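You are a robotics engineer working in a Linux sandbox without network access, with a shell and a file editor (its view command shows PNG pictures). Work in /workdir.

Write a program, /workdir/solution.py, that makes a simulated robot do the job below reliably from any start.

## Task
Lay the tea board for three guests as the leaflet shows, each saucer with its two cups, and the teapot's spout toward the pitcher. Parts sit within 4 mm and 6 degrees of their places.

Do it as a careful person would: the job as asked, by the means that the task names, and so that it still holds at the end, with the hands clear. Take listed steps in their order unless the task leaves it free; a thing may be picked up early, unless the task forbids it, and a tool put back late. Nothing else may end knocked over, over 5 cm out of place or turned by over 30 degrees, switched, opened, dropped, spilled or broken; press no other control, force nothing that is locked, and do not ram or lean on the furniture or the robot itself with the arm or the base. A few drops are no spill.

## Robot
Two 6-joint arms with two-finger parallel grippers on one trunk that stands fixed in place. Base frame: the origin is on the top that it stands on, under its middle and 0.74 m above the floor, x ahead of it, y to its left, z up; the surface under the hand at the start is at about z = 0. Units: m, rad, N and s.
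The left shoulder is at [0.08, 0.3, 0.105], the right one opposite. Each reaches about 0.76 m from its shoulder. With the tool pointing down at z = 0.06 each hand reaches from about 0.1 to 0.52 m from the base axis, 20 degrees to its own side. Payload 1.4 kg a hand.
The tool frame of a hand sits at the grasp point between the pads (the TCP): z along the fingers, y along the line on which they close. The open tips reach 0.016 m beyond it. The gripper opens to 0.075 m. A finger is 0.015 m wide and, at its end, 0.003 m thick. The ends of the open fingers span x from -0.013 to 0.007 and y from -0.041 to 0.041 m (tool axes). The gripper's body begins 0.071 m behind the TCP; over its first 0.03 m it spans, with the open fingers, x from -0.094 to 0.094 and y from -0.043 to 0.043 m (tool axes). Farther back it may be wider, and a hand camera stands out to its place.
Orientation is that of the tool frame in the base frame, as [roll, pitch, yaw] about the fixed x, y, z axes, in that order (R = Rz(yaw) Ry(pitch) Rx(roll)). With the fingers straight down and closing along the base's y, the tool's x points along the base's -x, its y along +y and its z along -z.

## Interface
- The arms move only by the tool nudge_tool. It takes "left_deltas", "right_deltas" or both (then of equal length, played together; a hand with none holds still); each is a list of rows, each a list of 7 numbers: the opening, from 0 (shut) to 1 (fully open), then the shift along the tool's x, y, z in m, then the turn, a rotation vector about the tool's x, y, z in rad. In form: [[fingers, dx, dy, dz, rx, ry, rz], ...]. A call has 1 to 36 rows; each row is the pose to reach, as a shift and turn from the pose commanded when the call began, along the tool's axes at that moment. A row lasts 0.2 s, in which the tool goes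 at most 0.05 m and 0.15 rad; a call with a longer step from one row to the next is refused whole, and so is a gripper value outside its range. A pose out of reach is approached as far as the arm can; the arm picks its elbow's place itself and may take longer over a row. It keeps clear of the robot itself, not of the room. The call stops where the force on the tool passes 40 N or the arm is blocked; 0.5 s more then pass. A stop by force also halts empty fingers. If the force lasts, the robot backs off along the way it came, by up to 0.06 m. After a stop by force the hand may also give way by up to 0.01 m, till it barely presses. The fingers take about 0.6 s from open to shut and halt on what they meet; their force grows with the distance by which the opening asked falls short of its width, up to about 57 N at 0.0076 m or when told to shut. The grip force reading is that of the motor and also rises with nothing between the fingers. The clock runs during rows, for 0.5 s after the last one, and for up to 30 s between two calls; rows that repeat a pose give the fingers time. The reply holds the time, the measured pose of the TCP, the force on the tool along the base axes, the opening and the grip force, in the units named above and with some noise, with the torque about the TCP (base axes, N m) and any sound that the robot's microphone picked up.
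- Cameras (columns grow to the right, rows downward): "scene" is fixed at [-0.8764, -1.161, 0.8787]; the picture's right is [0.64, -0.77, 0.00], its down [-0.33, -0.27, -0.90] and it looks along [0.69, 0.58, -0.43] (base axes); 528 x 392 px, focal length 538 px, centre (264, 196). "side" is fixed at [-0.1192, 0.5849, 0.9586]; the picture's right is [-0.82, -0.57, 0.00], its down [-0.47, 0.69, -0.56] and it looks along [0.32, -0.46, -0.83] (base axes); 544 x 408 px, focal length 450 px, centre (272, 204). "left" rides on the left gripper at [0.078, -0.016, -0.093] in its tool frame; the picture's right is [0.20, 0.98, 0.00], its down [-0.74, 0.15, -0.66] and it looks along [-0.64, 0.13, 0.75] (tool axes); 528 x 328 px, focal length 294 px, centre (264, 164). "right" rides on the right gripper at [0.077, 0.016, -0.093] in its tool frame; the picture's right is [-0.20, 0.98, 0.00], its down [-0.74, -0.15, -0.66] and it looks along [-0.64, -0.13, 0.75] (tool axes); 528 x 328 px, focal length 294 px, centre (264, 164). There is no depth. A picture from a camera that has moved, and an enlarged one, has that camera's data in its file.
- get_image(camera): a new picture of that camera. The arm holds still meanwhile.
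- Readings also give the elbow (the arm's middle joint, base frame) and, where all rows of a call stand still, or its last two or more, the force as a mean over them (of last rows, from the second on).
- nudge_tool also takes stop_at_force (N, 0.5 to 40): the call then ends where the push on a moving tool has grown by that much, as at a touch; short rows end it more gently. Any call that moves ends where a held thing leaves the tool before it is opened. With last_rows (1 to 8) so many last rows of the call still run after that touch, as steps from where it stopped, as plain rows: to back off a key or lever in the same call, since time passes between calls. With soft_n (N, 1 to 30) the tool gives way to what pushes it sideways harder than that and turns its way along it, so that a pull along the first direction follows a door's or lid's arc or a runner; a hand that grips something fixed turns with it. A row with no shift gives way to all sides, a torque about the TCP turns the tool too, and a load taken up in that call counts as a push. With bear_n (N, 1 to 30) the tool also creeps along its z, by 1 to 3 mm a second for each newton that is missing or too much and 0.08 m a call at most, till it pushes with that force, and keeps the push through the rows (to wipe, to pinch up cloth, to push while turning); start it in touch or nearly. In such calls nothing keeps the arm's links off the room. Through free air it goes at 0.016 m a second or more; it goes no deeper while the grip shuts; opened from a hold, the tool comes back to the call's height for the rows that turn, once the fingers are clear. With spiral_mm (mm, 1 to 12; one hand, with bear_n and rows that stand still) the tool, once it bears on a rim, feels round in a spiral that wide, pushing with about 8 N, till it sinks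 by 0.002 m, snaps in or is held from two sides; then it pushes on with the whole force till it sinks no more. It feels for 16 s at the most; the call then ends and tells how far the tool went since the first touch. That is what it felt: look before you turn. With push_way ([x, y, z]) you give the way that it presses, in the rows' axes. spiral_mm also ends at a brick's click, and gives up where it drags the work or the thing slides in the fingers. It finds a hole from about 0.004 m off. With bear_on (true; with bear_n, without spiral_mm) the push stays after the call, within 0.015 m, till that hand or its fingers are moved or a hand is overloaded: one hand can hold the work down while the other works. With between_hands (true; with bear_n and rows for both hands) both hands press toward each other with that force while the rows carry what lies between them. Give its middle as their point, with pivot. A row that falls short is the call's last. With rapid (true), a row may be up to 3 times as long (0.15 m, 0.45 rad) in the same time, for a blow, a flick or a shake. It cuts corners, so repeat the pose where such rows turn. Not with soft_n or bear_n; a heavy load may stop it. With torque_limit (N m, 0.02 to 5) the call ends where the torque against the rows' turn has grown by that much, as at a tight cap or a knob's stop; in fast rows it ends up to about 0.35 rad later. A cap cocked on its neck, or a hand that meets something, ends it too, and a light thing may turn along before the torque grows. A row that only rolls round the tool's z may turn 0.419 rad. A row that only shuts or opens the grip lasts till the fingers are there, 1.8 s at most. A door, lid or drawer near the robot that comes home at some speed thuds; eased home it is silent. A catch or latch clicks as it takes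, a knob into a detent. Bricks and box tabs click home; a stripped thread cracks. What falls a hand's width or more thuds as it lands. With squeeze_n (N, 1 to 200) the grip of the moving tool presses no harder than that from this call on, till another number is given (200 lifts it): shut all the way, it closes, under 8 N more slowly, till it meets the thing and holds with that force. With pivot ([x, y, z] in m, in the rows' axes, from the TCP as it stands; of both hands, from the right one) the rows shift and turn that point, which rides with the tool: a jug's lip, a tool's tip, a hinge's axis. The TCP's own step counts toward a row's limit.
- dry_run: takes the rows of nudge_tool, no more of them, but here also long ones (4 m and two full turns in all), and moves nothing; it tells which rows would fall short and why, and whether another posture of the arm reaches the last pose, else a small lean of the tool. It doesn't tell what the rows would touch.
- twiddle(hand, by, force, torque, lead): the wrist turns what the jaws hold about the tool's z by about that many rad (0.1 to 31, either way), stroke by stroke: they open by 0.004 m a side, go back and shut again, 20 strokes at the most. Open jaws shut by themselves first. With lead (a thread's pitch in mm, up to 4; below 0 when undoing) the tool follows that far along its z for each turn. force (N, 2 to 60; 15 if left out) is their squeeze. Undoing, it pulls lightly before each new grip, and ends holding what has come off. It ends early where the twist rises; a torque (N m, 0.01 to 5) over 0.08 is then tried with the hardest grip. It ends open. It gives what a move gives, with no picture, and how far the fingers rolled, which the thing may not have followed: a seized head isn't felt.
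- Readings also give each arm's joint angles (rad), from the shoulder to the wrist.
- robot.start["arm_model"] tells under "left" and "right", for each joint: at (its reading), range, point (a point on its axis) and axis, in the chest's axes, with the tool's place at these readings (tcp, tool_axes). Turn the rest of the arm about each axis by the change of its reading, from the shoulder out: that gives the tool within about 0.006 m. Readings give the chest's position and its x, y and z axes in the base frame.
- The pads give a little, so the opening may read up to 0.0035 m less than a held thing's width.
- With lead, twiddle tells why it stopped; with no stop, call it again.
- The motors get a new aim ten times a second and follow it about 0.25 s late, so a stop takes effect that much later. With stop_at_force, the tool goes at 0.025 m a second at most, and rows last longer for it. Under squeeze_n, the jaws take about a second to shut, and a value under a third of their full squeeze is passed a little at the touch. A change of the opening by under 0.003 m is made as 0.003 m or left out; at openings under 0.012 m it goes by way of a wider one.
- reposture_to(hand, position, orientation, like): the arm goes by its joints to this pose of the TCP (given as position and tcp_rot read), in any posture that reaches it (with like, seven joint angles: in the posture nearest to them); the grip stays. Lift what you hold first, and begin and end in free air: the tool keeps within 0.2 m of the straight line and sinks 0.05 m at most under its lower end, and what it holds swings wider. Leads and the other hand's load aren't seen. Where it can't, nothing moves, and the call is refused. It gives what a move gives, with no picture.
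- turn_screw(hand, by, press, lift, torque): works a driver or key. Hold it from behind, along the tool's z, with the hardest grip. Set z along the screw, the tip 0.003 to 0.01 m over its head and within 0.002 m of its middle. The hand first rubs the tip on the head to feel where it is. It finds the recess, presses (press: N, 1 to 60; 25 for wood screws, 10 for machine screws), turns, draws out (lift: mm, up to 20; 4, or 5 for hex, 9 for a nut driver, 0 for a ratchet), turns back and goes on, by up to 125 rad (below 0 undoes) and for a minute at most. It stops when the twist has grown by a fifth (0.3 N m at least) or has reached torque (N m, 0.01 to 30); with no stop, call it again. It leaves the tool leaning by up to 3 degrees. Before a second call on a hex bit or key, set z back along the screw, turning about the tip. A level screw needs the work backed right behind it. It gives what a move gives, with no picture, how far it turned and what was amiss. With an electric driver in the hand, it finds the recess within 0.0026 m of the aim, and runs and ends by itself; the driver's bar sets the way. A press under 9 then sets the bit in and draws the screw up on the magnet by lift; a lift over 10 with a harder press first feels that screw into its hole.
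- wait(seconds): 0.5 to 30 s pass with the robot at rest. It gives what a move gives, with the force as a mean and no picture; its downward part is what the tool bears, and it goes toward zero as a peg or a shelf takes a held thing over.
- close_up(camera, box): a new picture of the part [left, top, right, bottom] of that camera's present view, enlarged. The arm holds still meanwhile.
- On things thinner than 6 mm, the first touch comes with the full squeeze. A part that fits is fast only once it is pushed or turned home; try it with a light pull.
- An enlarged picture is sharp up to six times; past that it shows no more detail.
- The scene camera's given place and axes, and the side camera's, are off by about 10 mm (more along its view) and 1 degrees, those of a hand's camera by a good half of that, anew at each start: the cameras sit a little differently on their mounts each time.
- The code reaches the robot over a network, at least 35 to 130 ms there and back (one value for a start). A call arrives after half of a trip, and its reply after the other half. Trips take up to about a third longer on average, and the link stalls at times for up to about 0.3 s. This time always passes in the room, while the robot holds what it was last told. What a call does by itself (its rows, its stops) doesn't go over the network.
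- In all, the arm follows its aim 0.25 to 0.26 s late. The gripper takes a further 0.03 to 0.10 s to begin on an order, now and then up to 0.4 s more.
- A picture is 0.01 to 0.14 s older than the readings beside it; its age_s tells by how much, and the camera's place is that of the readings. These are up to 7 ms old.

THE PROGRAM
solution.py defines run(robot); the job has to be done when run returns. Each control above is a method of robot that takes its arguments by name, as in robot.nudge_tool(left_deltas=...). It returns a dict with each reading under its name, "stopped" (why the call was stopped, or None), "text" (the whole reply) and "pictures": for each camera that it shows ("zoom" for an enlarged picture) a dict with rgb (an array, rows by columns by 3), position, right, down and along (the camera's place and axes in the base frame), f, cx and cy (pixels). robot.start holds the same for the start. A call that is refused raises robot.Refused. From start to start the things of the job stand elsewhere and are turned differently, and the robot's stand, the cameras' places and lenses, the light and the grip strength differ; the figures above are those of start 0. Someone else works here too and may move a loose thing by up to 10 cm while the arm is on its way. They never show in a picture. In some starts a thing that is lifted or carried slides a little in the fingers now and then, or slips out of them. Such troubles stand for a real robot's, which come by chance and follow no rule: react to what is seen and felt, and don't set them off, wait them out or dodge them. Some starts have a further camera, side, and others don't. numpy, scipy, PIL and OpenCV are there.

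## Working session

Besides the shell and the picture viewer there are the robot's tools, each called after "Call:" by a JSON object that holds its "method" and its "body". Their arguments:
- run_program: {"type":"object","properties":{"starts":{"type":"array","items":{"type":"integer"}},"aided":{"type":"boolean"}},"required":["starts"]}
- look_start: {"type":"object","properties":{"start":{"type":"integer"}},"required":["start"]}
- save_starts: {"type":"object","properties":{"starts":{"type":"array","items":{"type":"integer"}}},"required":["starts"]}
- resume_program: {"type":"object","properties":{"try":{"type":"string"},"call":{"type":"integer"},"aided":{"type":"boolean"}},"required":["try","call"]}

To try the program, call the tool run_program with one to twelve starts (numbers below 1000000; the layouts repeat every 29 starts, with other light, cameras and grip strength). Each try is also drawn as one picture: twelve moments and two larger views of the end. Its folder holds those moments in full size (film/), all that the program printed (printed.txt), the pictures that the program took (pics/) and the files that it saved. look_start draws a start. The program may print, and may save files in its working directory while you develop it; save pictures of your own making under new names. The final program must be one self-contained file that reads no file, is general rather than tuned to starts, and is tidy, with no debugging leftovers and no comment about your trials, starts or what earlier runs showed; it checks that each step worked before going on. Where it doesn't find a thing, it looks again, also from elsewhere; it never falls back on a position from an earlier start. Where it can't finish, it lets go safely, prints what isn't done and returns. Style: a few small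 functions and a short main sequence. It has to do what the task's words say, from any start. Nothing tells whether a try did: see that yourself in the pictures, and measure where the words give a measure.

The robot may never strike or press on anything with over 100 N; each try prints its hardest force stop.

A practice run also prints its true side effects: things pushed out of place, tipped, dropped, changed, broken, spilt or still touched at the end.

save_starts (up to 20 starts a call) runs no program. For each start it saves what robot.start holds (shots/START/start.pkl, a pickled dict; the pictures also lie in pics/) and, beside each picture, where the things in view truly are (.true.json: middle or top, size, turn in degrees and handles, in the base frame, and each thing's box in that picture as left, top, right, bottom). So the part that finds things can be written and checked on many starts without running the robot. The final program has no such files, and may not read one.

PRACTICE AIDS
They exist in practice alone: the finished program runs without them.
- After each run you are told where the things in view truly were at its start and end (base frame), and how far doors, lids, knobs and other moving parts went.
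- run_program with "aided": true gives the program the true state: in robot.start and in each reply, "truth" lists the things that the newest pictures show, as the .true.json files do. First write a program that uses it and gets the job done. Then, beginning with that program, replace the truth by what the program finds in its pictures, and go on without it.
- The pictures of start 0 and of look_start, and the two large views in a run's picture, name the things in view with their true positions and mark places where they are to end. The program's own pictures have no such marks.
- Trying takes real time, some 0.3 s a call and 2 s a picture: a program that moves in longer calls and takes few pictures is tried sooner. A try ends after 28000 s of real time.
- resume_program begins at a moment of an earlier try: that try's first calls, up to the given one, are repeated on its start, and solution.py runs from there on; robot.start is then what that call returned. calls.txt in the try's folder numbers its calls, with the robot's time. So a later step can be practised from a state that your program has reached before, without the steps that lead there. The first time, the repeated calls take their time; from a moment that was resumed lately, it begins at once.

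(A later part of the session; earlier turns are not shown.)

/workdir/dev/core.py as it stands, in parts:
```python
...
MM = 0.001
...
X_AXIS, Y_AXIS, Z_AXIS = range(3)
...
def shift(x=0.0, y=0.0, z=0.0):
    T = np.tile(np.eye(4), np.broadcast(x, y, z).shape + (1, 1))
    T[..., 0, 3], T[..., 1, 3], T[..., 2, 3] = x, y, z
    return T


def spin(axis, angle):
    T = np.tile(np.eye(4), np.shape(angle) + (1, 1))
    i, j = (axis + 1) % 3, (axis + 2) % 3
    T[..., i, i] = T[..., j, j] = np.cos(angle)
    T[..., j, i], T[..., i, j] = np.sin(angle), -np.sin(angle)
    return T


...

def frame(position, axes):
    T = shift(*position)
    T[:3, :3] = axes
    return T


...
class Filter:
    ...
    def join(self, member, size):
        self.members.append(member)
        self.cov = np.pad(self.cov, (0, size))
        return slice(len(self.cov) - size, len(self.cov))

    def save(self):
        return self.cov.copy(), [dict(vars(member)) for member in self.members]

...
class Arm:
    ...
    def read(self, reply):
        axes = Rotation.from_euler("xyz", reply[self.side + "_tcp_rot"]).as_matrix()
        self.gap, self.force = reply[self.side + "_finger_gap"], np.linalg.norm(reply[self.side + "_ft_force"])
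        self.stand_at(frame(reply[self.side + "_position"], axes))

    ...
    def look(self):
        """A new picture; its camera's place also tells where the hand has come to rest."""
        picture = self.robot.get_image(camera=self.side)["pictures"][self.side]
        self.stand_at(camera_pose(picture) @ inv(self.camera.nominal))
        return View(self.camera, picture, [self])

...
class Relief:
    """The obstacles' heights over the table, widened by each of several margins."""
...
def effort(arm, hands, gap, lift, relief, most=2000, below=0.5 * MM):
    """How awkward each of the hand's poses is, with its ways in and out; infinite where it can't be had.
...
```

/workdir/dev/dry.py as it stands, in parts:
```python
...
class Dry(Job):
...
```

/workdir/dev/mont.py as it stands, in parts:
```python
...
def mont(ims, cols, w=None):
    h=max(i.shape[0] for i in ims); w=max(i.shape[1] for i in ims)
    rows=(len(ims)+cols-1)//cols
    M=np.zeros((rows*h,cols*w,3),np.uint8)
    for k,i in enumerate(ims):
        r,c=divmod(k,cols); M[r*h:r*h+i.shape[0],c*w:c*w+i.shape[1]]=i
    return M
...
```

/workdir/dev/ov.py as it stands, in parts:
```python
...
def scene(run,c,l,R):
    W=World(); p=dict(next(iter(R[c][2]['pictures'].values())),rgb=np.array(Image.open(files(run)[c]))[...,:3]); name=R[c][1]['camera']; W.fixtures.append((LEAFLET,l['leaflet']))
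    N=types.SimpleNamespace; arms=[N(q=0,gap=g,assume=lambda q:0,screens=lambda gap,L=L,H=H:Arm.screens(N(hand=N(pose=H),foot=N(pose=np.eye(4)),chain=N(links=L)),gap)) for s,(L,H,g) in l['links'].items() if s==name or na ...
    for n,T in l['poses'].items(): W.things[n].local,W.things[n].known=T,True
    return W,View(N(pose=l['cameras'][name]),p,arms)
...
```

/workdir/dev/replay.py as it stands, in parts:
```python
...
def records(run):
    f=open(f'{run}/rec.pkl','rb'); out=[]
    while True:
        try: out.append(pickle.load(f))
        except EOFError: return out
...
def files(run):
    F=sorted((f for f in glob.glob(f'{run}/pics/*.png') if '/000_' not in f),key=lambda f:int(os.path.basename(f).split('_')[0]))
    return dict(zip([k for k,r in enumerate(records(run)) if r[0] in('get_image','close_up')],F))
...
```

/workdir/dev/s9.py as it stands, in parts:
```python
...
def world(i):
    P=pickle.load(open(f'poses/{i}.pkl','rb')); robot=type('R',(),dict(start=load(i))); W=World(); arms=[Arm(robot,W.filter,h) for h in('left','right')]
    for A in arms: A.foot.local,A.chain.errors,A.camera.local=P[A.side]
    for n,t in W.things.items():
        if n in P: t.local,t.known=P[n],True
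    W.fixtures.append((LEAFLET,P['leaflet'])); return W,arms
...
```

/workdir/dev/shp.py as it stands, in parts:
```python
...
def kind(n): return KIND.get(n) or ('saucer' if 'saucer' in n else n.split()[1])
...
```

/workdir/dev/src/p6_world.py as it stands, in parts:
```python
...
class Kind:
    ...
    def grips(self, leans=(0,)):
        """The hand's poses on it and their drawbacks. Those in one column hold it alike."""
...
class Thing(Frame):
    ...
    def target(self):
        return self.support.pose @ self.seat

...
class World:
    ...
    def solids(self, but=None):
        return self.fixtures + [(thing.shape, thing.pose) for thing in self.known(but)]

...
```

Call:
{"method": "run_program", "body": {"starts": [2000,2001,2002,2003,2004,2005,2007], "aided": true}}

```text
start 2000: the program ran to its end; ended at 1106 s after 431 calls; force stops 0; side effects: none; picture: runs/039_start2000/film.png
truly, at the start (base frame, m): drip pan middle [0.134, 0.019, 0.015], turned -173.0 degrees; bamboo grate middle [0.435, -0.403, 0.009], turned 71.0 degrees; clay teapot middle [0.229, -0.321, 0.031], turned -30.0 degrees; teapot infuser middle [0.19, -0.122, 0.024], turned -56.0 degrees; clay lid middle [0.579, -0.292, 0.016], turned -7.0 degrees; sharing pitcher middle [0.439, -0.195, 0.033], turned -117.0 degrees; copper strainer middle [0.612, -0.164, 0.01], turned 19.0 degrees; tool block middle [0.068, -0.09, 0.025], turned 113.0 degrees; bamboo scoop middle [0.514, 0.146, 0.006], turned -6.0 degrees; pot brush middle [0.513, -0.03, 0.006], turned 176.0 degrees; green oblong saucer middle [0.154, 0.416, 0.008], turned -98.0 degrees; green tasting cup middle [0.554, 0.345, 0.015], turned 78.0 degrees; green aroma cup middle [0.042, 0.462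, 0.025], turned 99.0 degrees; white oblong saucer middle [0.447, 0.331, 0.008], turned -12.0 degrees; white aroma cup middle [0.348, 0.425, 0.025], turned 175.0 degrees; blue oblong saucer middle [0.183, 0.152, 0.008], turned 180.0 degrees
truly, at the end (base frame, m): drip pan middle [0.134, 0.019, 0.015], turned -173.0 degrees; bamboo grate middle [0.435, -0.403, 0.009], turned 71.0 degrees; clay teapot middle [0.229, -0.321, 0.031], turned -30.0 degrees; teapot infuser middle [0.19, -0.122, 0.024], turned -56.0 degrees; clay lid middle [0.579, -0.292, 0.016], turned -7.0 degrees; sharing pitcher middle [0.439, -0.195, 0.033], turned -117.0 degrees; copper strainer middle [0.612, -0.164, 0.01], turned 19.0 degrees; tool block middle [0.068, -0.09, 0.025], turned 113.0 degrees; bamboo scoop middle [0.351, -0.275, 0.006], turned 152.0 degrees; pot brush middle [0.513, -0.03, 0.006], turned 176.0 degrees; green oblong saucer middle [0.154, 0.416, 0.008], turned -98.0 degrees; green tasting cup middle [0.554, 0.345, 0.015], turned 78.0 degrees; green aroma cup middle [0.042, 0.462, 0.025], turned 99.0 degrees; white oblong saucer middle [0.447, 0.331, 0.008], turned -12.0 degrees; white tasting cup middle [0.313, 0.576, 0.015], turned 123.0 degrees; white aroma cup middle [0.348, 0.425, 0.025], turned 175.0 degrees
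Stopped: dev limit
CRASH ": rows}, **options)
  File "solution.py", line 2334, in call
    if DEV["t"] > LIMIT: raise TimeoutError("dev limit")
                         ^^^^^^^^^^^^^^^^^^^^^^^^^^^^^^^
TimeoutError: dev limit

start 2001: the program ran to its end; ended at 1107 s after 388 calls; force stops 0; side effects: none; picture: runs/039_start2001/film.png
truly, at the start (base frame, m): drip pan middle [0.109, -0.139, 0.015], turned -58.0 degrees; bamboo grate middle [0.347, -0.286, 0.009], turned -87.0 degrees; clay teapot middle [0.453, -0.303, 0.031], turned -87.0 degrees; teapot infuser middle [0.221, -0.316, 0.024], turned -46.0 degrees; clay lid middle [0.455, -0.476, 0.016], turned 39.0 degrees; sharing pitcher middle [0.631, -0.267, 0.033], turned 41.0 degrees; copper strainer middle [0.569, -0.358, 0.01], turned -78.0 degrees; tool block middle [0.226, -0.484, 0.025], turned -129.0 degrees; bamboo scoop middle [0.541, 0.027, 0.006], turned -14.0 degrees; pot brush middle [0.541, -0.134, 0.006], turned -160.0 degrees; green oblong saucer middle [0.193, 0.207, 0.008], turned -120.0 degrees; green tasting cup middle [0.611, 0.285, 0.015], turned 112.0 degrees; green aroma cup middle [0.387, 0.404, 0.025], turned -120.0 degrees; white oblong saucer middle [0.518, 0.293, 0.008], turned 106.0 degrees; white tasting cup middle [0.369, 0.326, 0.015], turned 76.0 degrees; white aroma cup middle [0.624, 0.404, 0.025], turned 13.0 degrees
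truly, at the end (base frame, m): drip pan middle [0.109, -0.139, 0.015], turned -58.0 degrees; bamboo grate middle [0.347, -0.286, 0.009], turned -87.0 degrees; clay teapot middle [0.453, -0.303, 0.031], turned -87.0 degrees; teapot infuser middle [0.221, -0.316, 0.024], turned -46.0 degrees; clay lid middle [0.455, -0.476, 0.016], turned 39.0 degrees; sharing pitcher middle [0.631, -0.267, 0.033], turned 41.0 degrees; copper strainer middle [0.569, -0.358, 0.01], turned -78.0 degrees; tool block middle [0.226, -0.484, 0.025], turned -129.0 degrees; bamboo scoop middle [0.198, -0.031, 0.006], turned -111.0 degrees; pot brush middle [0.541, -0.134, 0.006], turned -160.0 degrees; green oblong saucer middle [0.193, 0.207, 0.008], turned -120.0 degrees; green tasting cup middle [0.611, 0.285, 0.015], turned 112.0 degrees; green aroma cup middle [0.387, 0.404, 0.025], turned -120.0 degrees; white oblong saucer middle [0.518, 0.293, 0.008], turned 106.0 degrees; white tasting cup middle [0.369, 0.326, 0.015], turned 76.0 degrees; white aroma cup middle [0.624, 0.404, 0.025], turned 13.0 degrees
Stopped: dev limit
CRASH ": rows}, **options)
  File "solution.py", line 2334, in call
    if DEV["t"] > LIMIT: raise TimeoutError("dev limit")
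                         ^^^^^^^^^^^^^^^^^^^^^^^^^^^^^^^
TimeoutError: dev limit

start 2002: the program ran to its end; ended at 1121 s after 415 calls; force stops 0; side effects: none; picture: runs/039_start2002/film.png
truly, at the start (base frame, m): drip pan middle [0.219, -0.392, 0.015], turned 138.0 degrees; bamboo grate middle [0.353, -0.359, 0.009], turned -86.0 degrees; clay teapot middle [0.458, -0.374, 0.031], turned -83.0 degrees; teapot infuser middle [0.333, -0.596, 0.024], turned -152.0 degrees; clay lid middle [0.518, -0.562, 0.016], turned -24.0 degrees; sharing pitcher middle [0.341, -0.498, 0.033], turned -101.0 degrees; copper strainer middle [0.598, -0.469, 0.01], turned -58.0 degrees; tool block middle [0.249, -0.499, 0.025], turned 107.0 degrees; bamboo scoop middle [0.521, -0.011, 0.006], turned 4.0 degrees; pot brush middle [0.517, -0.195, 0.006], turned -178.0 degrees; green oblong saucer middle [0.195, -0.047, 0.008], turned -10.0 degrees; green tasting cup middle [0.199, 0.12, 0.015], turned 102.0 degrees; green aroma cup middle [0.494, 0.291, 0.025], turned -70.0 degrees; white oblong saucer middle [0.105, 0.109, 0.008], turned 60.0 degrees; white tasting cup middle [0.377, 0.189, 0.015], turned 27.0 degrees; white aroma cup middle [0.674, 0.226, 0.025], turned -50.0 degrees
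truly, at the end (base frame, m): drip pan middle [0.219, -0.392, 0.015], turned 138.0 degrees; bamboo grate middle [0.353, -0.359, 0.009], turned -86.0 degrees; clay teapot middle [0.458, -0.374, 0.031], turned -83.0 degrees; teapot infuser middle [0.333, -0.596, 0.024], turned -152.0 degrees; clay lid middle [0.518, -0.562, 0.016], turned -24.0 degrees; sharing pitcher middle [0.341, -0.498, 0.033], turned -101.0 degrees; copper strainer middle [0.598, -0.469, 0.01], turned -58.0 degrees; tool block middle [0.249, -0.499, 0.025], turned 107.0 degrees; bamboo scoop middle [0.472, 0.344, 0.006], turned 143.0 degrees; pot brush middle [0.517, -0.195, 0.006], turned -178.0 degrees; green oblong saucer middle [0.195, -0.047, 0.008], turned -10.0 degrees; green tasting cup middle [0.199, 0.12, 0.015], turned 102.0 degrees; green aroma cup middle [0.494, 0.291, 0.025], turned -70.0 degrees; white oblong saucer middle [0.105, 0.109, 0.008], turned 60.0 degrees; white tasting cup middle [0.377, 0.189, 0.015], turned 27.0 degrees; white aroma cup middle [0.674, 0.226, 0.025], turned -50.0 degrees
Stopped: dev limit
CRASH ": rows}, **options)
  File "solution.py", line 2334, in call
    if DEV["t"] > LIMIT: raise TimeoutError("dev limit")
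                         ^^^^^^^^^^^^^^^^^^^^^^^^^^^^^^^
TimeoutError: dev limit

start 2003: the program ran to its end; ended at 1105 s after 396 calls; force stops 0; side effects: none; picture: runs/039_start2003/film.png
truly, at the start (base frame, m): drip pan middle [0.144, -0.135, 0.015], turned -8.0 degrees; bamboo grate middle [0.369, -0.164, 0.009], turned -94.0 degrees; clay teapot middle [0.463, -0.182, 0.031], turned -82.0 degrees; teapot infuser middle [0.669, -0.2, 0.024], turned -128.0 degrees; clay lid middle [0.23, -0.399, 0.016], turned -66.0 degrees; sharing pitcher middle [0.553, -0.124, 0.033], turned -79.0 degrees; copper strainer middle [0.411, -0.334, 0.01], turned -142.0 degrees; tool block middle [0.268, -0.226, 0.025], turned -41.0 degrees; bamboo scoop middle [0.542, 0.17, 0.006], turned -2.0 degrees; pot brush middle [0.542, 0.017, 0.006], turned 170.0 degrees; green oblong saucer middle [0.176, 0.178, 0.008], turned 112.0 degrees; green tasting cup middle [0.457, 0.386, 0.015], turned -27.0 degrees; green aroma cup middle [0.38, 0.399, 0.025], turned 38.0 degrees; white oblong saucer middle [0.117, 0.425, 0.008], turned 7.0 degrees; white tasting cup middle [0.322, 0.487, 0.015], turned 143.0 degrees; white aroma cup middle [0.279, 0.392, 0.025], turned -84.0 degrees
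truly, at the end (base frame, m): drip pan middle [0.144, -0.135, 0.015], turned -8.0 degrees; bamboo grate middle [0.369, -0.164, 0.009], turned -94.0 degrees; clay teapot middle [0.463, -0.182, 0.031], turned -82.0 degrees; teapot infuser middle [0.669, -0.2, 0.024], turned -128.0 degrees; clay lid middle [0.23, -0.399, 0.016], turned -66.0 degrees; sharing pitcher middle [0.553, -0.124, 0.033], turned -79.0 degrees; copper strainer middle [0.32, -0.303, 0.01], turned -150.0 degrees; tool block middle [0.268, -0.226, 0.025], turned -41.0 degrees; bamboo scoop middle [0.522, -0.371, 0.01], turned -92.0 degrees; pot brush middle [0.542, 0.017, 0.006], turned 170.0 degrees; green oblong saucer middle [0.176, 0.178, 0.008], turned 112.0 degrees; green tasting cup middle [0.457, 0.386, 0.015], turned -27.0 degrees; green aroma cup middle [0.38, 0.399, 0.025], turned 38.0 degrees; white oblong saucer middle [0.117, 0.425, 0.008], turned 7.0 degrees; white tasting cup middle [0.322, 0.487, 0.015], turned 143.0 degrees; white aroma cup middle [0.279, 0.392, 0.025], turned -84.0 degrees
Stopped: dev limit
CRASH ": rows}, **options)
  File "solution.py", line 2334, in call
    if DEV["t"] > LIMIT: raise TimeoutError("dev limit")
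                         ^^^^^^^^^^^^^^^^^^^^^^^^^^^^^^^
TimeoutError: dev limit

start 2004: the program ran to its end; ended at 1117 s after 402 calls; force stops 0; side effects: none; picture: runs/039_start2004/film.png
truly, at the start (base frame, m): drip pan middle [0.108, 0.137, 0.015], turned -9.0 degrees; bamboo grate middle [0.531, -0.181, 0.009], turned 136.0 degrees; clay teapot middle [0.383, 0.012, 0.031], turned 5.0 degrees; teapot infuser middle [0.369, -0.2, 0.024], turned -72.0 degrees; clay lid middle [0.247, -0.064, 0.016], turned -76.0 degrees; sharing pitcher middle [0.54, 0.051, 0.033], turned 165.0 degrees; copper strainer middle [0.574, -0.06, 0.01], turned -67.0 degrees; tool block middle [0.164, 0.258, 0.025], turned 92.0 degrees; bamboo scoop middle [0.51, 0.421, 0.006], turned -5.0 degrees; pot brush middle [0.505, 0.223, 0.006], turned 180.0 degrees; green oblong saucer middle [0.341, 0.596, 0.008], turned 95.0 degrees; green tasting cup middle [0.472, 0.792, 0.015], turned -3.0 degrees; green aroma cup middle [0.201, 0.502, 0.025], turned -98.0 degrees; white oblong saucer middle [0.443, 0.546, 0.008], turned 77.0 degrees; white tasting cup middle [0.164, 0.405, 0.015], turned 90.0 degrees; white aroma cup middle [0.507, 0.635, 0.025], turned -106.0 degrees
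truly, at the end (base frame, m): drip pan middle [0.108, 0.137, 0.015], turned -9.0 degrees; bamboo grate middle [0.531, -0.181, 0.009], turned 136.0 degrees; clay teapot middle [0.383, 0.012, 0.031], turned 5.0 degrees; teapot infuser middle [0.369, -0.2, 0.024], turned -72.0 degrees; clay lid middle [0.247, -0.064, 0.016], turned -76.0 degrees; sharing pitcher middle [0.54, 0.051, 0.033], turned 165.0 degrees; copper strainer middle [0.574, -0.06, 0.01], turned -67.0 degrees; tool block middle [0.164, 0.258, 0.025], turned 92.0 degrees; bamboo scoop middle [0.403, -0.106, 0.01], turned 118.0 degrees; pot brush middle [0.505, 0.223, 0.006], turned 180.0 degrees; green oblong saucer middle [0.341, 0.596, 0.008], turned 95.0 degrees; green tasting cup middle [0.472, 0.792, 0.015], turned -3.0 degrees; green aroma cup middle [0.201, 0.502, 0.025], turned -98.0 degrees; white oblong saucer middle [0.443, 0.546, 0.008], turned 77.0 degrees; white tasting cup middle [0.164, 0.405, 0.015], turned 90.0 degrees; white aroma cup middle [0.507, 0.635, 0.025], turned -106.0 degrees
Stopped: dev limit
CRASH ": rows}, **options)
  File "solution.py", line 2334, in call
    if DEV["t"] > LIMIT: raise TimeoutError("dev limit")
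                         ^^^^^^^^^^^^^^^^^^^^^^^^^^^^^^^
TimeoutError: dev limit

start 2005: the program ran to its end; ended at 1102 s after 392 calls; force stops 0; side effects: none; picture: runs/039_start2005/film.png
truly, at the start (base frame, m): drip pan middle [0.175, -0.189, 0.015], turned -101.0 degrees; bamboo grate middle [0.343, -0.046, 0.009], turned 52.0 degrees; clay teapot middle [0.466, 0.0, 0.031], turned -86.0 degrees; teapot infuser middle [0.122, 0.039, 0.024], turned -11.0 degrees; clay lid middle [0.194, 0.211, 0.016], turned 142.0 degrees; sharing pitcher middle [0.608, 0.044, 0.033], turned 166.0 degrees; copper strainer middle [0.461, -0.178, 0.01], turned -13.0 degrees; tool block middle [0.326, -0.208, 0.025], turned -84.0 degrees; bamboo scoop middle [0.513, 0.41, 0.006], turned -4.0 degrees; pot brush middle [0.507, 0.197, 0.006], turned -175.0 degrees; green oblong saucer middle [0.329, 0.533, 0.008], turned -176.0 degrees; green tasting cup middle [0.441, 0.608, 0.015], turned -169.0 degrees; green aroma cup middle [0.549, 0.655, 0.025], turned -60.0 degrees; white oblong saucer middle [0.334, 0.715, 0.008], turned -165.0 degrees; white tasting cup middle [0.468, 0.54, 0.015], turned -95.0 degrees; white aroma cup middle [0.31, 0.799, 0.025], turned 44.0 degrees
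truly, at the end (base frame, m): drip pan middle [0.175, -0.189, 0.015], turned -101.0 degrees; bamboo grate middle [0.343, -0.046, 0.009], turned 52.0 degrees; clay teapot middle [0.466, 0.0, 0.031], turned -86.0 degrees; teapot infuser middle [0.122, 0.039, 0.024], turned -11.0 degrees; clay lid middle [0.194, 0.211, 0.016], turned 142.0 degrees; sharing pitcher middle [0.608, 0.044, 0.033], turned 166.0 degrees; copper strainer middle [0.461, -0.178, 0.01], turned -13.0 degrees; tool block middle [0.326, -0.208, 0.025], turned -84.0 degrees; bamboo scoop middle [0.306, 0.074, 0.006], turned -114.0 degrees; pot brush middle [0.507, 0.197, 0.006], turned -175.0 degrees; green oblong saucer middle [0.329, 0.533, 0.008], turned -176.0 degrees; green tasting cup middle [0.441, 0.608, 0.015], turned -169.0 degrees; green aroma cup middle [0.549, 0.655, 0.025], turned -60.0 degrees; white oblong saucer middle [0.334, 0.715, 0.008], turned -165.0 degrees; white tasting cup middle [0.468, 0.54, 0.015], turned -95.0 degrees; white aroma cup middle [0.31, 0.799, 0.025], turned 44.0 degrees
Stopped: dev limit
CRASH ": rows}, **options)
  File "solution.py", line 2334, in call
    if DEV["t"] > LIMIT: raise TimeoutError("dev limit")
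                         ^^^^^^^^^^^^^^^^^^^^^^^^^^^^^^^
TimeoutError: dev limit

start 2007: the program ran to its end; ended at 1105 s after 404 calls; force stops 0; side effects: none; picture: runs/039_start2007/film.png
truly, at the start (base frame, m): drip pan middle [0.19, -0.422, 0.015], turned 178.0 degrees; bamboo grate middle [0.374, -0.419, 0.009], turned -93.0 degrees; clay teapot middle [0.475, -0.405, 0.031], turned -81.0 degrees; teapot infuser middle [0.469, -0.552, 0.024], turned -176.0 degrees; clay lid middle [0.145, -0.152, 0.016], turned 101.0 degrees; sharing pitcher middle [0.746, -0.388, 0.033], turned 48.0 degrees; copper strainer middle [0.584, -0.391, 0.01], turned 134.0 degrees; tool block middle [0.253, -0.33, 0.025], turned 1.0 degrees; bamboo scoop middle [0.518, 0.0, 0.006], turned -12.0 degrees; pot brush middle [0.527, -0.193, 0.006], turned 166.0 degrees; green oblong saucer middle [0.411, 0.401, 0.008], turned 69.0 degrees; green tasting cup middle [0.367, 0.25, 0.015], turned -108.0 degrees; green aroma cup middle [0.245, 0.219, 0.025], turned 101.0 degrees; white oblong saucer middle [0.454, 0.163, 0.008], turned -79.0 degrees; white tasting cup middle [0.145, 0.232, 0.015], turned 58.0 degrees; white aroma cup middle [0.614, 0.257, 0.025], turned -116.0 degrees
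truly, at the end (base frame, m): drip pan middle [0.19, -0.422, 0.015], turned 178.0 degrees; bamboo grate middle [0.374, -0.419, 0.009], turned -93.0 degrees; clay teapot middle [0.475, -0.405, 0.031], turned -81.0 degrees; teapot infuser middle [0.469, -0.552, 0.024], turned -176.0 degrees; clay lid middle [0.143, -0.156, 0.016], turned 102.0 degrees; sharing pitcher middle [0.746, -0.388, 0.033], turned 48.0 degrees; copper strainer middle [0.584, -0.391, 0.01], turned 134.0 degrees; tool block middle [0.253, -0.33, 0.025], turned 1.0 degrees; bamboo scoop middle [0.177, -0.016, 0.006], turned 93.0 degrees; pot brush middle [0.527, -0.193, 0.006], turned 166.0 degrees; green oblong saucer middle [0.411, 0.401, 0.008], turned 69.0 degrees; green tasting cup middle [0.367, 0.25, 0.015], turned -108.0 degrees; green aroma cup middle [0.245, 0.219, 0.025], turned 101.0 degrees; white oblong saucer middle [0.454, 0.163, 0.008], turned -79.0 degrees; white tasting cup middle [0.145, 0.232, 0.015], turned 58.0 degrees; white aroma cup middle [0.614, 0.257, 0.025], turned -116.0 degrees
Stopped: dev limit
CRASH ": rows}, **options)
  File "solution.py", line 2334, in call
    if DEV["t"] > LIMIT: raise TimeoutError("dev limit")
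                         ^^^^^^^^^^^^^^^^^^^^^^^^^^^^^^^
TimeoutError: dev limit
```

```bash
cd /workdir/dev; grep -h "ROLL" ../runs/039_start200*/log.txt | sed 's/^\[[^]]*\] ROLL //' | python -c "
import sys,collections
D=collections.defaultdict(list)
for l in sys.stdin:
    w=l.split(); st=lambda a:{0:'U',1:'S',2:'D'}[round(abs(int(a))/90)]
    D[w[0],w[1]].append(f\"{st(w[5])}{st(w[7])}{int(w[9]):+d}/g{w[11]}\"+('' if abs(int(w[3]))>5 else '(nolean)')+('!' if 'INVALID' in l else ''))
for k in sorted(D): print(k,*sorted(D[k]))
"; grep -h TROUBLE ../runs/039_start200*/log.txt | sed 's/^\[[^]]*\] //' | sort | uniq -c
```

```text
('30', '8') DD+0/g74 DD+0/g74 SS+0/g69 SU-1/g74 UU+0/g36 UU+0/g36 UU+0/g36 UU+0/g36 UU+0/g36 UU+0/g45 UU+0/g45 UU+0/g62 UU+0/g62 UU+0/g69 UU+0/g74 UU+0/g74 UU+0/g74 UU+0/g74
('40', '15') DD+0/g74 SD+1/g36 UD+2/g74 UD-2/g36 UU+0/g36 UU+0/g36 UU+0/g45 UU+0/g45 UU+0/g62 UU+0/g74 UU+0/g74 UU+0/g74 UU+0/g74 UU+0/g74 UU+0/g74 UU+0/g74
('40', '25') DD+0/g74 DS+1/g74 UU+0/g36 UU+0/g36 UU+0/g36 UU+0/g62 UU+0/g62 UU+0/g74 UU+0/g74 UU+0/g74 UU+0/g74 UU+0/g74 UU+0/g74 UU+0/g74 UU+0/g74 UU+0/g74
('42', '9') DU+2/g74 DU+2/g74 SS+0/g69 UD+2/g69 US+1/g74 UU+0/g36 UU+0/g36 UU+0/g36 UU+0/g36 UU+0/g45 UU+0/g62 UU+0/g62 UU+0/g69 UU+0/g74 UU+0/g74 UU+0/g74 UU+0/g74 UU+0/g74
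('54', '16') DD+0/g36 DD+0/g74 DU+2/g36 UU+0/g36 UU+0/g36 UU+0/g45 UU+0/g45 UU+0/g45 UU+0/g62 UU+0/g62 UU+0/g69 UU+0/g74 UU+0/g74 UU+0/g74 UU+0/g74
('54', '26') DD+0/g74 SS+0/g74 UD+2/g36 US+1/g69 UU+0/g36 UU+0/g36 UU+0/g36 UU+0/g36 UU+0/g36 UU+0/g36 UU+0/g62 UU+0/g62 UU+0/g62 UU+0/g62 UU+0/g62 UU+0/g69 UU+0/g74
      1 TROUBLE it slipped out of the fingers
      2 TROUBLE the fingers can't get at the scoop
      1 TROUBLE the fingers missed the scoop
      3 TROUBLE the scoop has to be taken in another way
     58 TROUBLE the scoop is not where it was
      1 TROUBLE the strainer is not where it was
```

```bash
cd /workdir/dev; export OMP_NUM_THREADS=1 OPENBLAS_NUM_THREADS=1; cat > t35.py <<'E'
from dry import *
for seed in range(29):
    W,arms=s9.world(seed); job=Dry(W,arms); t=W.things['scoop']; out=[]
    for p in job.parts[:job.parts.index(t)]: p.parent,p.local,p.known,p.placed=p.support,p.seat,True,True
    relief=Relief(W.solids(but=t)); kind=t.kind; grips=kind.grips()[0]
    for k in range(4):
        c=[effort(arm,shift(z=kind.drop*MM)@t.target@spin(Z_AXIS,k*np.pi/2)@grips,kind.free_gap,.055,relief) for arm in arms]
        d=[effort(arm,t.target@spin(Z_AXIS,k*np.pi/2)@grips,kind.open_gap,.055,relief) for arm in arms]
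        out.append('/'.join(f'{x.min():4.1f}' for x in c)+' '+'/'.join(f'{x.min():4.1f}' for x in d))
    print(f'{seed:2d}',t.target[:2,3]*1e3,*out,sep=' | ',flush=True)
E
timeout 500 python t35.py 2>&1 | tail -30; grep -n "scoop\|brush" src/p6_world.py | head
```

```text
 0 | [437. 141.] |  0.4/ 0.8  0.4/ 0.9 |  inf/ inf  inf/ inf |  inf/ inf  inf/ inf |  0.3/ inf  0.3/ inf
 1 | [433.  43.] |  0.4/ 0.5  0.4/ 0.5 |  inf/ 1.3  inf/ inf |  inf/ inf  inf/ inf |  0.4/ inf  0.4/ inf
 2 | [432. 234.] |  0.4/ 1.6  0.4/ inf |  inf/ inf  inf/ inf |  inf/ inf  inf/ inf |  0.5/ inf  0.5/ inf
 3 | [434. 436.] |  0.4/ inf  0.4/ inf |  1.2/ inf  inf/ inf |  inf/ inf  inf/ inf |  inf/ inf  inf/ inf
 4 | [446. 436.] |  0.4/ inf  0.4/ inf |  inf/ inf  inf/ inf |  inf/ inf  inf/ inf |  inf/ inf  inf/ inf
 5 | [433. 231.] |  0.4/ 1.5  0.4/ inf |  inf/ inf  inf/ inf |  inf/ inf  inf/ inf |  0.4/ inf  0.4/ inf
 6 | [433.  37.] |  0.4/ 0.5  0.4/ 0.5 |  inf/ inf  inf/ inf |  inf/ inf  inf/ inf |  0.4/ inf  0.4/ inf
 7 | [436. -60.] |  0.5/ 0.4  0.5/ 0.4 |  inf/ inf  inf/ inf |  inf/ inf  inf/ inf |  0.4/ inf  0.4/ inf
 8 | [382.  37.] |  0.5/ 0.6  0.5/ 0.6 |  inf/ inf  inf/ inf |  inf/ inf  inf/ inf |  0.4/ inf  0.4/ inf
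 9 | [440. 333.] |  0.4/ inf  0.4/ inf |  inf/ inf  inf/ inf |  inf/ inf  inf/ inf |  inf/ inf  inf/ inf
10 | [446. 434.] |  0.4/ inf  0.4/ inf |  1.6/ inf  3.8/ inf |  inf/ inf  inf/ inf |  inf/ inf  inf/ inf
11 | [428. -65.] |  0.5/ 0.4  0.5/ 0.4 |  inf/ 3.6  inf/ inf |  inf/ inf  inf/ inf |  0.4/ inf  0.4/ inf
12 | [ 383. -121.] |  0.7/ 0.4  0.7/ 0.4 |  inf/ 3.6  inf/ inf |  inf/ inf  inf/ inf |  0.4/ inf  0.4/ inf
13 | [434. 352.] |  0.4/ inf  0.4/ inf |  inf/ inf  inf/ inf |  inf/ inf  inf/ inf |  inf/ inf  inf/ inf
14 | [432.  37.] |  0.4/ 0.5  0.4/ 0.5 |  inf/ 1.3  inf/ inf |  inf/ inf  inf/ inf |  0.4/ inf  0.4/ inf
15 | [428. 242.] |  0.4/ inf  0.4/ inf |  inf/ inf  inf/ inf |  inf/ inf  inf/ inf |  0.4/ inf  0.4/ inf
16 | [431. 137.] |  0.4/ 0.8  0.4/ 0.8 |  inf/ inf  inf/ inf |  inf/ inf  inf/ inf |  0.3/ inf  0.3/ inf
17 | [ 385. -103.] |  0.7/ 0.4  0.7/ 0.4 |  inf/ inf  inf/ inf |  inf/ inf  inf/ inf |  0.4/ inf  0.4/ inf
18 | [382. 185.] |  0.4/ 1.2  0.4/ 1.2 |  inf/ inf  inf/ inf |  inf/ inf  inf/ inf |  0.3/ inf  0.3/ inf
19 | [427. 244.] |  0.4/ 1.6  0.4/ inf |  inf/ inf  inf/ inf |  inf/ inf  inf/ inf |  0.3/ inf  0.4/ inf
20 | [442. 230.] |  0.4/ inf  0.4/ inf |  inf/ inf  inf/ inf |  inf/ inf  inf/ inf |  3.2/ inf  inf/ inf
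21 | [424. 350.] |  0.4/ inf  0.4/ inf |  inf/ inf  inf/ inf |  inf/ inf  inf/ inf |  inf/ inf  inf/ inf
22 | [436. -59.] |  0.5/ 0.4  0.6/ 0.4 |  inf/ inf  inf/ inf |  inf/ inf  inf/ inf |  0.4/ inf  0.4/ inf
23 | [432. 337.] |  0.4/ inf  0.4/ inf |  inf/ inf  inf/ inf |  inf/ inf  inf/ inf |  inf/ inf  inf/ inf
24 | [423. 342.] |  0.4/ inf  0.4/ inf |  inf/ inf  inf/ inf |  inf/ inf  inf/ inf |  inf/ inf  inf/ inf
25 | [423.  40.] |  0.4/ 0.5  0.4/ 0.5 |  inf/ 0.8  inf/ inf |  inf/ inf  inf/ inf |  0.4/ inf  0.4/ inf
26 | [430. 241.] |  0.4/ 2.0  0.4/ inf |  inf/ inf  inf/ inf |  inf/ inf  inf/ inf |  0.4/ inf  0.5/ inf
27 | [420. 146.] |  0.4/ 0.9  0.4/ 0.9 |  inf/ inf  inf/ inf |  inf/ inf  inf/ inf |  0.3/ inf  0.3/ inf
28 | [441. 233.] |  0.4/ 1.5  0.4/ inf |  inf/ inf  inf/ inf |  inf/ inf  inf/ inf |  inf/ inf  inf/ inf
92:    "scoop": Kind(12, 40, ((24, 2.5), (7, 2.5), (33, 2.5), (-5, 2.5)), lean=16, sides=2, faces=2, drop=22, stick=69,
94:    "brush": Kind(12, 40, ((3, 2.5), (-14, 2.5)), lean=16, sides=2, ways=4, faces=2, drop=22, stick=48,
234:    add("scoop", YELLOW, "block", 18, z=10, yaw=180)
235:    add("brush", YELLOW, "block", -18, z=10)
```

```bash
cd /workdir/dev; export OMP_NUM_THREADS=1 OPENBLAS_NUM_THREADS=1; cat > t36.py <<'E'
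from ov import *; import glob,re
ims=[]; rows=[]
for run in sorted(glob.glob('/workdir/runs/039_start*')):
    R=records(run); F=files(run); L=open(run+'/log.txt').read().split('\n'); see=''
    for l in L:
        if 'SEARCH scoop' in l: first=int(l[1:].split()[0]); see=''
        elif l.strip().startswith('see') and '*' in l: see=l
        elif 'FOUND scoop' in l:
            last=int(l[1:].split()[0]); ang=int(l.split(']')[2].split()[0]); cr={}
            for n,m,c in re.findall(r'([Sf]\d+):([\d.]+)\*(\d+)',see):
                k='S' if n[0]=='S' else 'uxd'[round(int(n[1:])/90)]; cr[k]=max(cr.get(k,-99),round((float(m)-.4)*int(c)))
            rows.append((run[-4:],first,ang,cr))
            if ang>135 or cr.get('d',0)>cr.get('S',0):
                best=None
                for c in range(first+1,last+1):
                    if R[c][0]!='get_image': continue
                    tr=next((x for x in R[c][2].get('truth',[]) if 'scoop' in x['name']),None)
                    if not tr: continue
                    p=next(iter(R[c][2]['pictures'].values())); d=np.array(tr['centre'])-p['position']; cx,cy=[p[k]+p['f']*(d@p[a])/(d@p['along']) for k,a in(('cx','right'),('cy','down'))]
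                    im=np.array(Image.open(F[c]))[...,:3]; w=170; s=230/w; g=((im/max(np.percentile(im,99),60)).clip(0,1)**0.9*255).astype('u1')
                    im=cv2.warpAffine(g,np.array([[s,0,-(cx-w/2)*s],[0,s,-(cy-w/2)*s]]),(230,230),flags=cv2.INTER_CUBIC)
                    if best is None or im.mean()>best.mean(): best=im
                cv2.putText(best,f'{run[-1]}:{first} {ang}',(5,18),0,.6,(255,0,255),2); ims.append(best); print(*rows[-1])
print(len(rows)); print(sorted(round(r[3].get('d',0)/max(r[3].get('S',1),1),2) for r in rows if r[2]<45))
Image.fromarray(mont(ims,5)).save('a.png')
E
python t36.py
```

```text
2003 58 0 {'S': 183, 'u': 190, 'd': 215}
2003 80 0 {'S': 127, 'd': 153, 'u': 116}
2003 107 179 {'S': 98, 'd': 172, 'u': 102}
2003 127 180 {'S': 78, 'd': 231, 'u': 117, 'x': 60}
2003 191 179 {'S': 140, 'd': 193, 'u': 160}
2003 214 180 {'S': 150, 'd': 239, 'u': 177}
2003 231 179 {'S': 151, 'd': 228, 'u': 162}
2003 254 0 {'S': 126, 'd': 156, 'u': 134}
2003 282 177 {'S': 129, 'd': 201, 'u': 149}
2003 304 179 {'S': 148, 'd': 225, 'u': 158}
2003 326 90 {'x': 242, 'u': 129, 'd': 62}
2005 134 0 {'S': 138, 'd': 146, 'u': 157}
2005 200 0 {'S': 156, 'u': 167, 'x': 81, 'd': 160}
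2007 193 91 {'S': 52, 'x': 192, 'd': 57}
2007 224 174 {'S': 67, 'd': 173, 'u': 114}
2007 249 179 {'S': 88, 'd': 189, 'u': 117}
2007 273 179 {'S': 61, 'd': 131, 'u': 75}
2007 298 179 {'d': 103}
2007 324 179 {'S': 65, 'd': 194, 'u': 101}
2007 370 178 {'S': 124, 'd': 170, 'u': 157}
105
[0.0, 0.0, 0.0, 0.0, 0.0, 0.0, 0.0, 0.0, 0.0, 0.0, 0.0, 0.0, 0.0, 0.0, 0.35, 0.36, 0.38, 0.43, 0.44, 0.44, 0.44, 0.46, 0.46, 0.49, 0.49, 0.52, 0.54, 0.56, 0.62, 0.62, 0.63, 0.63, 0.64, 0.65, 0.68, 0.7, 0.7, 0.71, 0.72, 0.72, 0.72, 0.72, 0.72, 0.74, 0.74, 0.74, 0.76, 0.76, 0.78, 0.78, 0.79, 0.79, 0.8, 0.81, 0.81, 0.82, 0.82, 0.82, 0.82, 0.83, 0.84, 0.84, 0.85, 0.85, 0.86, 0.86, 0.87, 0.87, 0.87, 0.88, 0.89, 0.89, 0.89, 0.89, 0.91, 0.92, 0.92, 0.94, 0.95, 0.96, 0.98, 1.03, 1.06, 1.17, 1.2, 1.24]
```

View /workdir/dev/a.png

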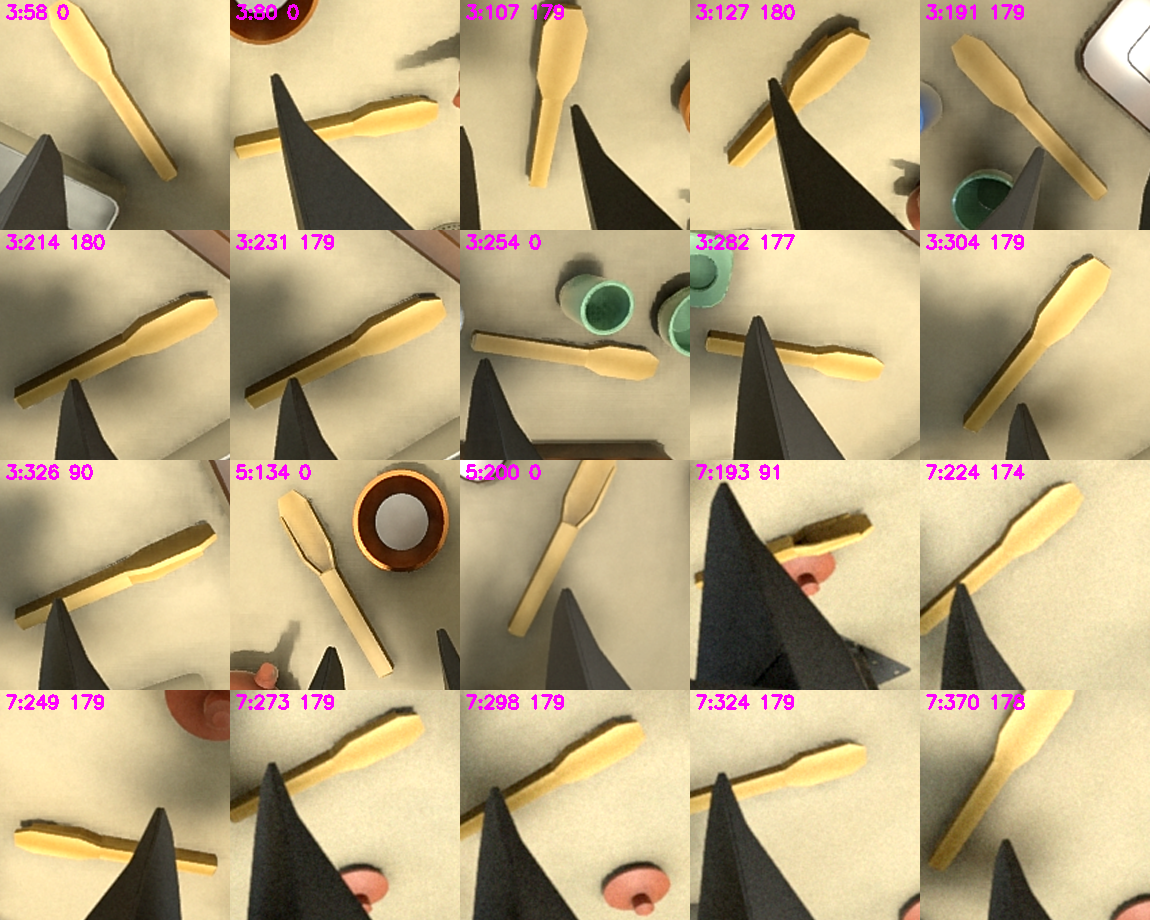

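```bash
cd /workdir/dev; grep -n "\.seat\b\|\.up\b\|\.alike\|\.fallen\|toppled" src/*.py | cut -c1-170; sed -n '/def due/,/^$/p;/def top_of/,/^$/p;/def neighbour/,/^$/p' src/p6_world.py; sed -n '/^def table_setting/,/^GUESS/p' src/p6_world.py | head -30; sed -n 1,14p src/p1_math.py
```

```text
src/p6_world.py:16:    waist: tuple = ()     # where else it can be taken when it has toppled: (width, height)
src/p6_world.py:38:        return (inv(pose) @ other @ self.alike)[:, axes, axes].min(1).max() < 0.95
src/p6_world.py:56:        grips = self.alike[:, None, None, None] @ inv(self.rest) @ grips
src/p6_world.py:62:        """The ways to take it along each of its axes when it has toppled: (its kind as taken that way, grips)."""
src/p6_world.py:112:        self.name, self.colour, self.support, self.seat = name, colour, support, seat
src/p6_world.py:115:        self.known = self.placed = self.held = self.fallen = False
src/p6_world.py:120:        return self.support.pose @ self.seat
src/p6_world.py:131:        place = np.linalg.multi_dot([lowest_first[0].support.pose, *(part.seat for part in lowest_first)])
src/p6_world.py:141:        ups = (self.pose @ self.kind.alike @ inv(self.kind.rest))[:, :3, 2]
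src/p6_world.py:145:    def toppled(self):
src/p6_world.py:146:        return self.parent is None and self.up[2] < np.cos(25 * DEG)
src/p6_world.py:151:        return 0.015 + (self.kind.depth * MM if self.parent else 0.02 * self.fallen)
src/p6_world.py:170:        if self.fallen:
src/p6_world.py:183:        self.held, self.placed, self.fallen = True, False, False
src/p6_world.py:191:        elif self.lie_at(pose, FALLEN).up[2] > np.cos(10 * DEG):
src/p6_world.py:196:        spot = max(pose @ self.kind.alike @ inv(self.kind.rest), key=lambda spot: spot[2, 2].round(3))
src/p6_world.py:197:        self.parent, self.local, self.fallen = None, flat(*spot[:2, 3], 0, heading(spot)) @ self.kind.rest, False
src/p6_world.py:204:        self.parent, self.local, self.fallen = None, pose, True
src/p6_world.py:211:        self.parent, self.local = self.support, self.seat @ spin(Z_AXIS, turn)
src/p6_world.py:334:        return max(waiting, key=lambda part: part.fallen)
src/p6_world.py:344:                if other.support and (thing.fallen or not other.placed)}
src/p6_world.py:577:        thing.parent, thing.local = thing.support, thing.seat
src/p8_plan.py:165:    thing.turn(min(thing.kind.alike, key=lambda turn: (rest @ inv(thing.local @ turn))[2, 2]))
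src/p8_plan.py:176:    overhangs = thing.toppled or thing.kind.stick and thing.parent
src/p8_plan.py:191:    if thing.toppled:
src/p8_plan.py:226:    """Poses in which a toppled thing is let go, with drawbacks: upright, turned so that it tips on, or as it lies."""
src/p8_plan.py:227:    kind, angle, axis = thing.kind, np.arccos(thing.up[2].clip(-1, 1)), unit(np.cross(thing.up + 1e-9, [0, 0, 1]))
src/p8_plan.py:243:    """The move that stands a toppled thing up, or gets it to where it can be stood up."""
src/p8_plan.py:285:    if thing.parent or thing.fallen or not kind.hollows:
src/p8_plan.py:326:    if thing.parent or not thing.fallen and world.neighbour(thing) is not thing:
src/p9_job.py:226:        """Makes a move. What had toppled is then looked at afresh."""
src/p9_job.py:227:        toppled = thing.toppled
src/p9_job.py:234:            if toppled and not thing.held:
    def due(self):
        """The part to work on: one that has fallen, or else the first that is not in place."""
        waiting = [thing for thing in self.things.values() if thing.support and not thing.placed]
        return max(waiting, key=lambda part: part.fallen)

    def top_of(self, thing):
        """The thing itself if nothing stands on it, else what has to come off first."""
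        return next((self.top_of(other) for other in self.known() if other.parent is thing), thing)

    def neighbour(self, thing):
        """What has to go first to make room round a thing; parts in their seats go only for one that has fallen."""
        points = moved(thing.pose, thing.shape.skin)
        gaps = {other: other.shape.distance(moved(inv(other.pose), points)).min() for other in self.known(but=thing)
                if other.support and (thing.fallen or not other.placed)}
        return next((self.top_of(other) for other in sorted(gaps, key=gaps.get) if gaps[other] < 0.05), thing)

def table_setting(filter):
    """The board and its parts, in the leaflet's order."""
    things = {"board": Thing(filter, "board", RED)}

    def add(name, colour, support, x=0.0, y=0.0, z=0.0, yaw=0.0):
        things[name] = Thing(filter, name, colour, things[support], flat(x * MM, y * MM, z * MM, yaw * DEG))

    add("pan", GREY, "board", 42, 25, 8, -90)
    add("grate", YELLOW, "pan", z=23.7)
    add("teapot", RED, "grate", z=13)
    add("infuser", GREY, "teapot", z=22.8)
    add("lid", RED, "infuser", z=41)
    add("pitcher", YELLOW, "board", 42, -118, 20, 90)
    add("strainer", RED, "pitcher", z=58.8)
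    add("block", RED, "board", 42, 140, 14)
    add("scoop", YELLOW, "block", 18, z=10, yaw=180)
    add("brush", YELLOW, "block", -18, z=10)
    guests = (("green", GREEN, 113), ("white", GREY, 0), ("blue", BLUE, -113))
    for guest, colour, y in guests:
        add(f"{guest} saucer", colour, "board", -60, y, 20.5, -90)
    for cup, x in (("aroma cup", -27), ("tasting cup", 22)):
        for guest, colour, _ in guests:
            add(f"{guest} {cup}", colour, f"{guest} saucer", x, z=9.2)
    return things


# ---------------------------------------------------------------- seeing

CELL = 5 * MM
GROUND = np.mgrid[-0.2:0.9:CELL, -1:1:CELL, 0:1].T[0]
"""Lays the tea board for three guests, as the leaflet shows.

The hand cameras find every part by its colour and fit a model of its edges.
One Kalman filter holds the parts' poses and the errors of both arms, so each
picture also calibrates the arm that took it.
"""
from contextlib import suppress
from dataclasses import dataclass, replace
from functools import cached_property
from itertools import islice, product

import cv2
import numpy as np
from scipy import ndimage
```

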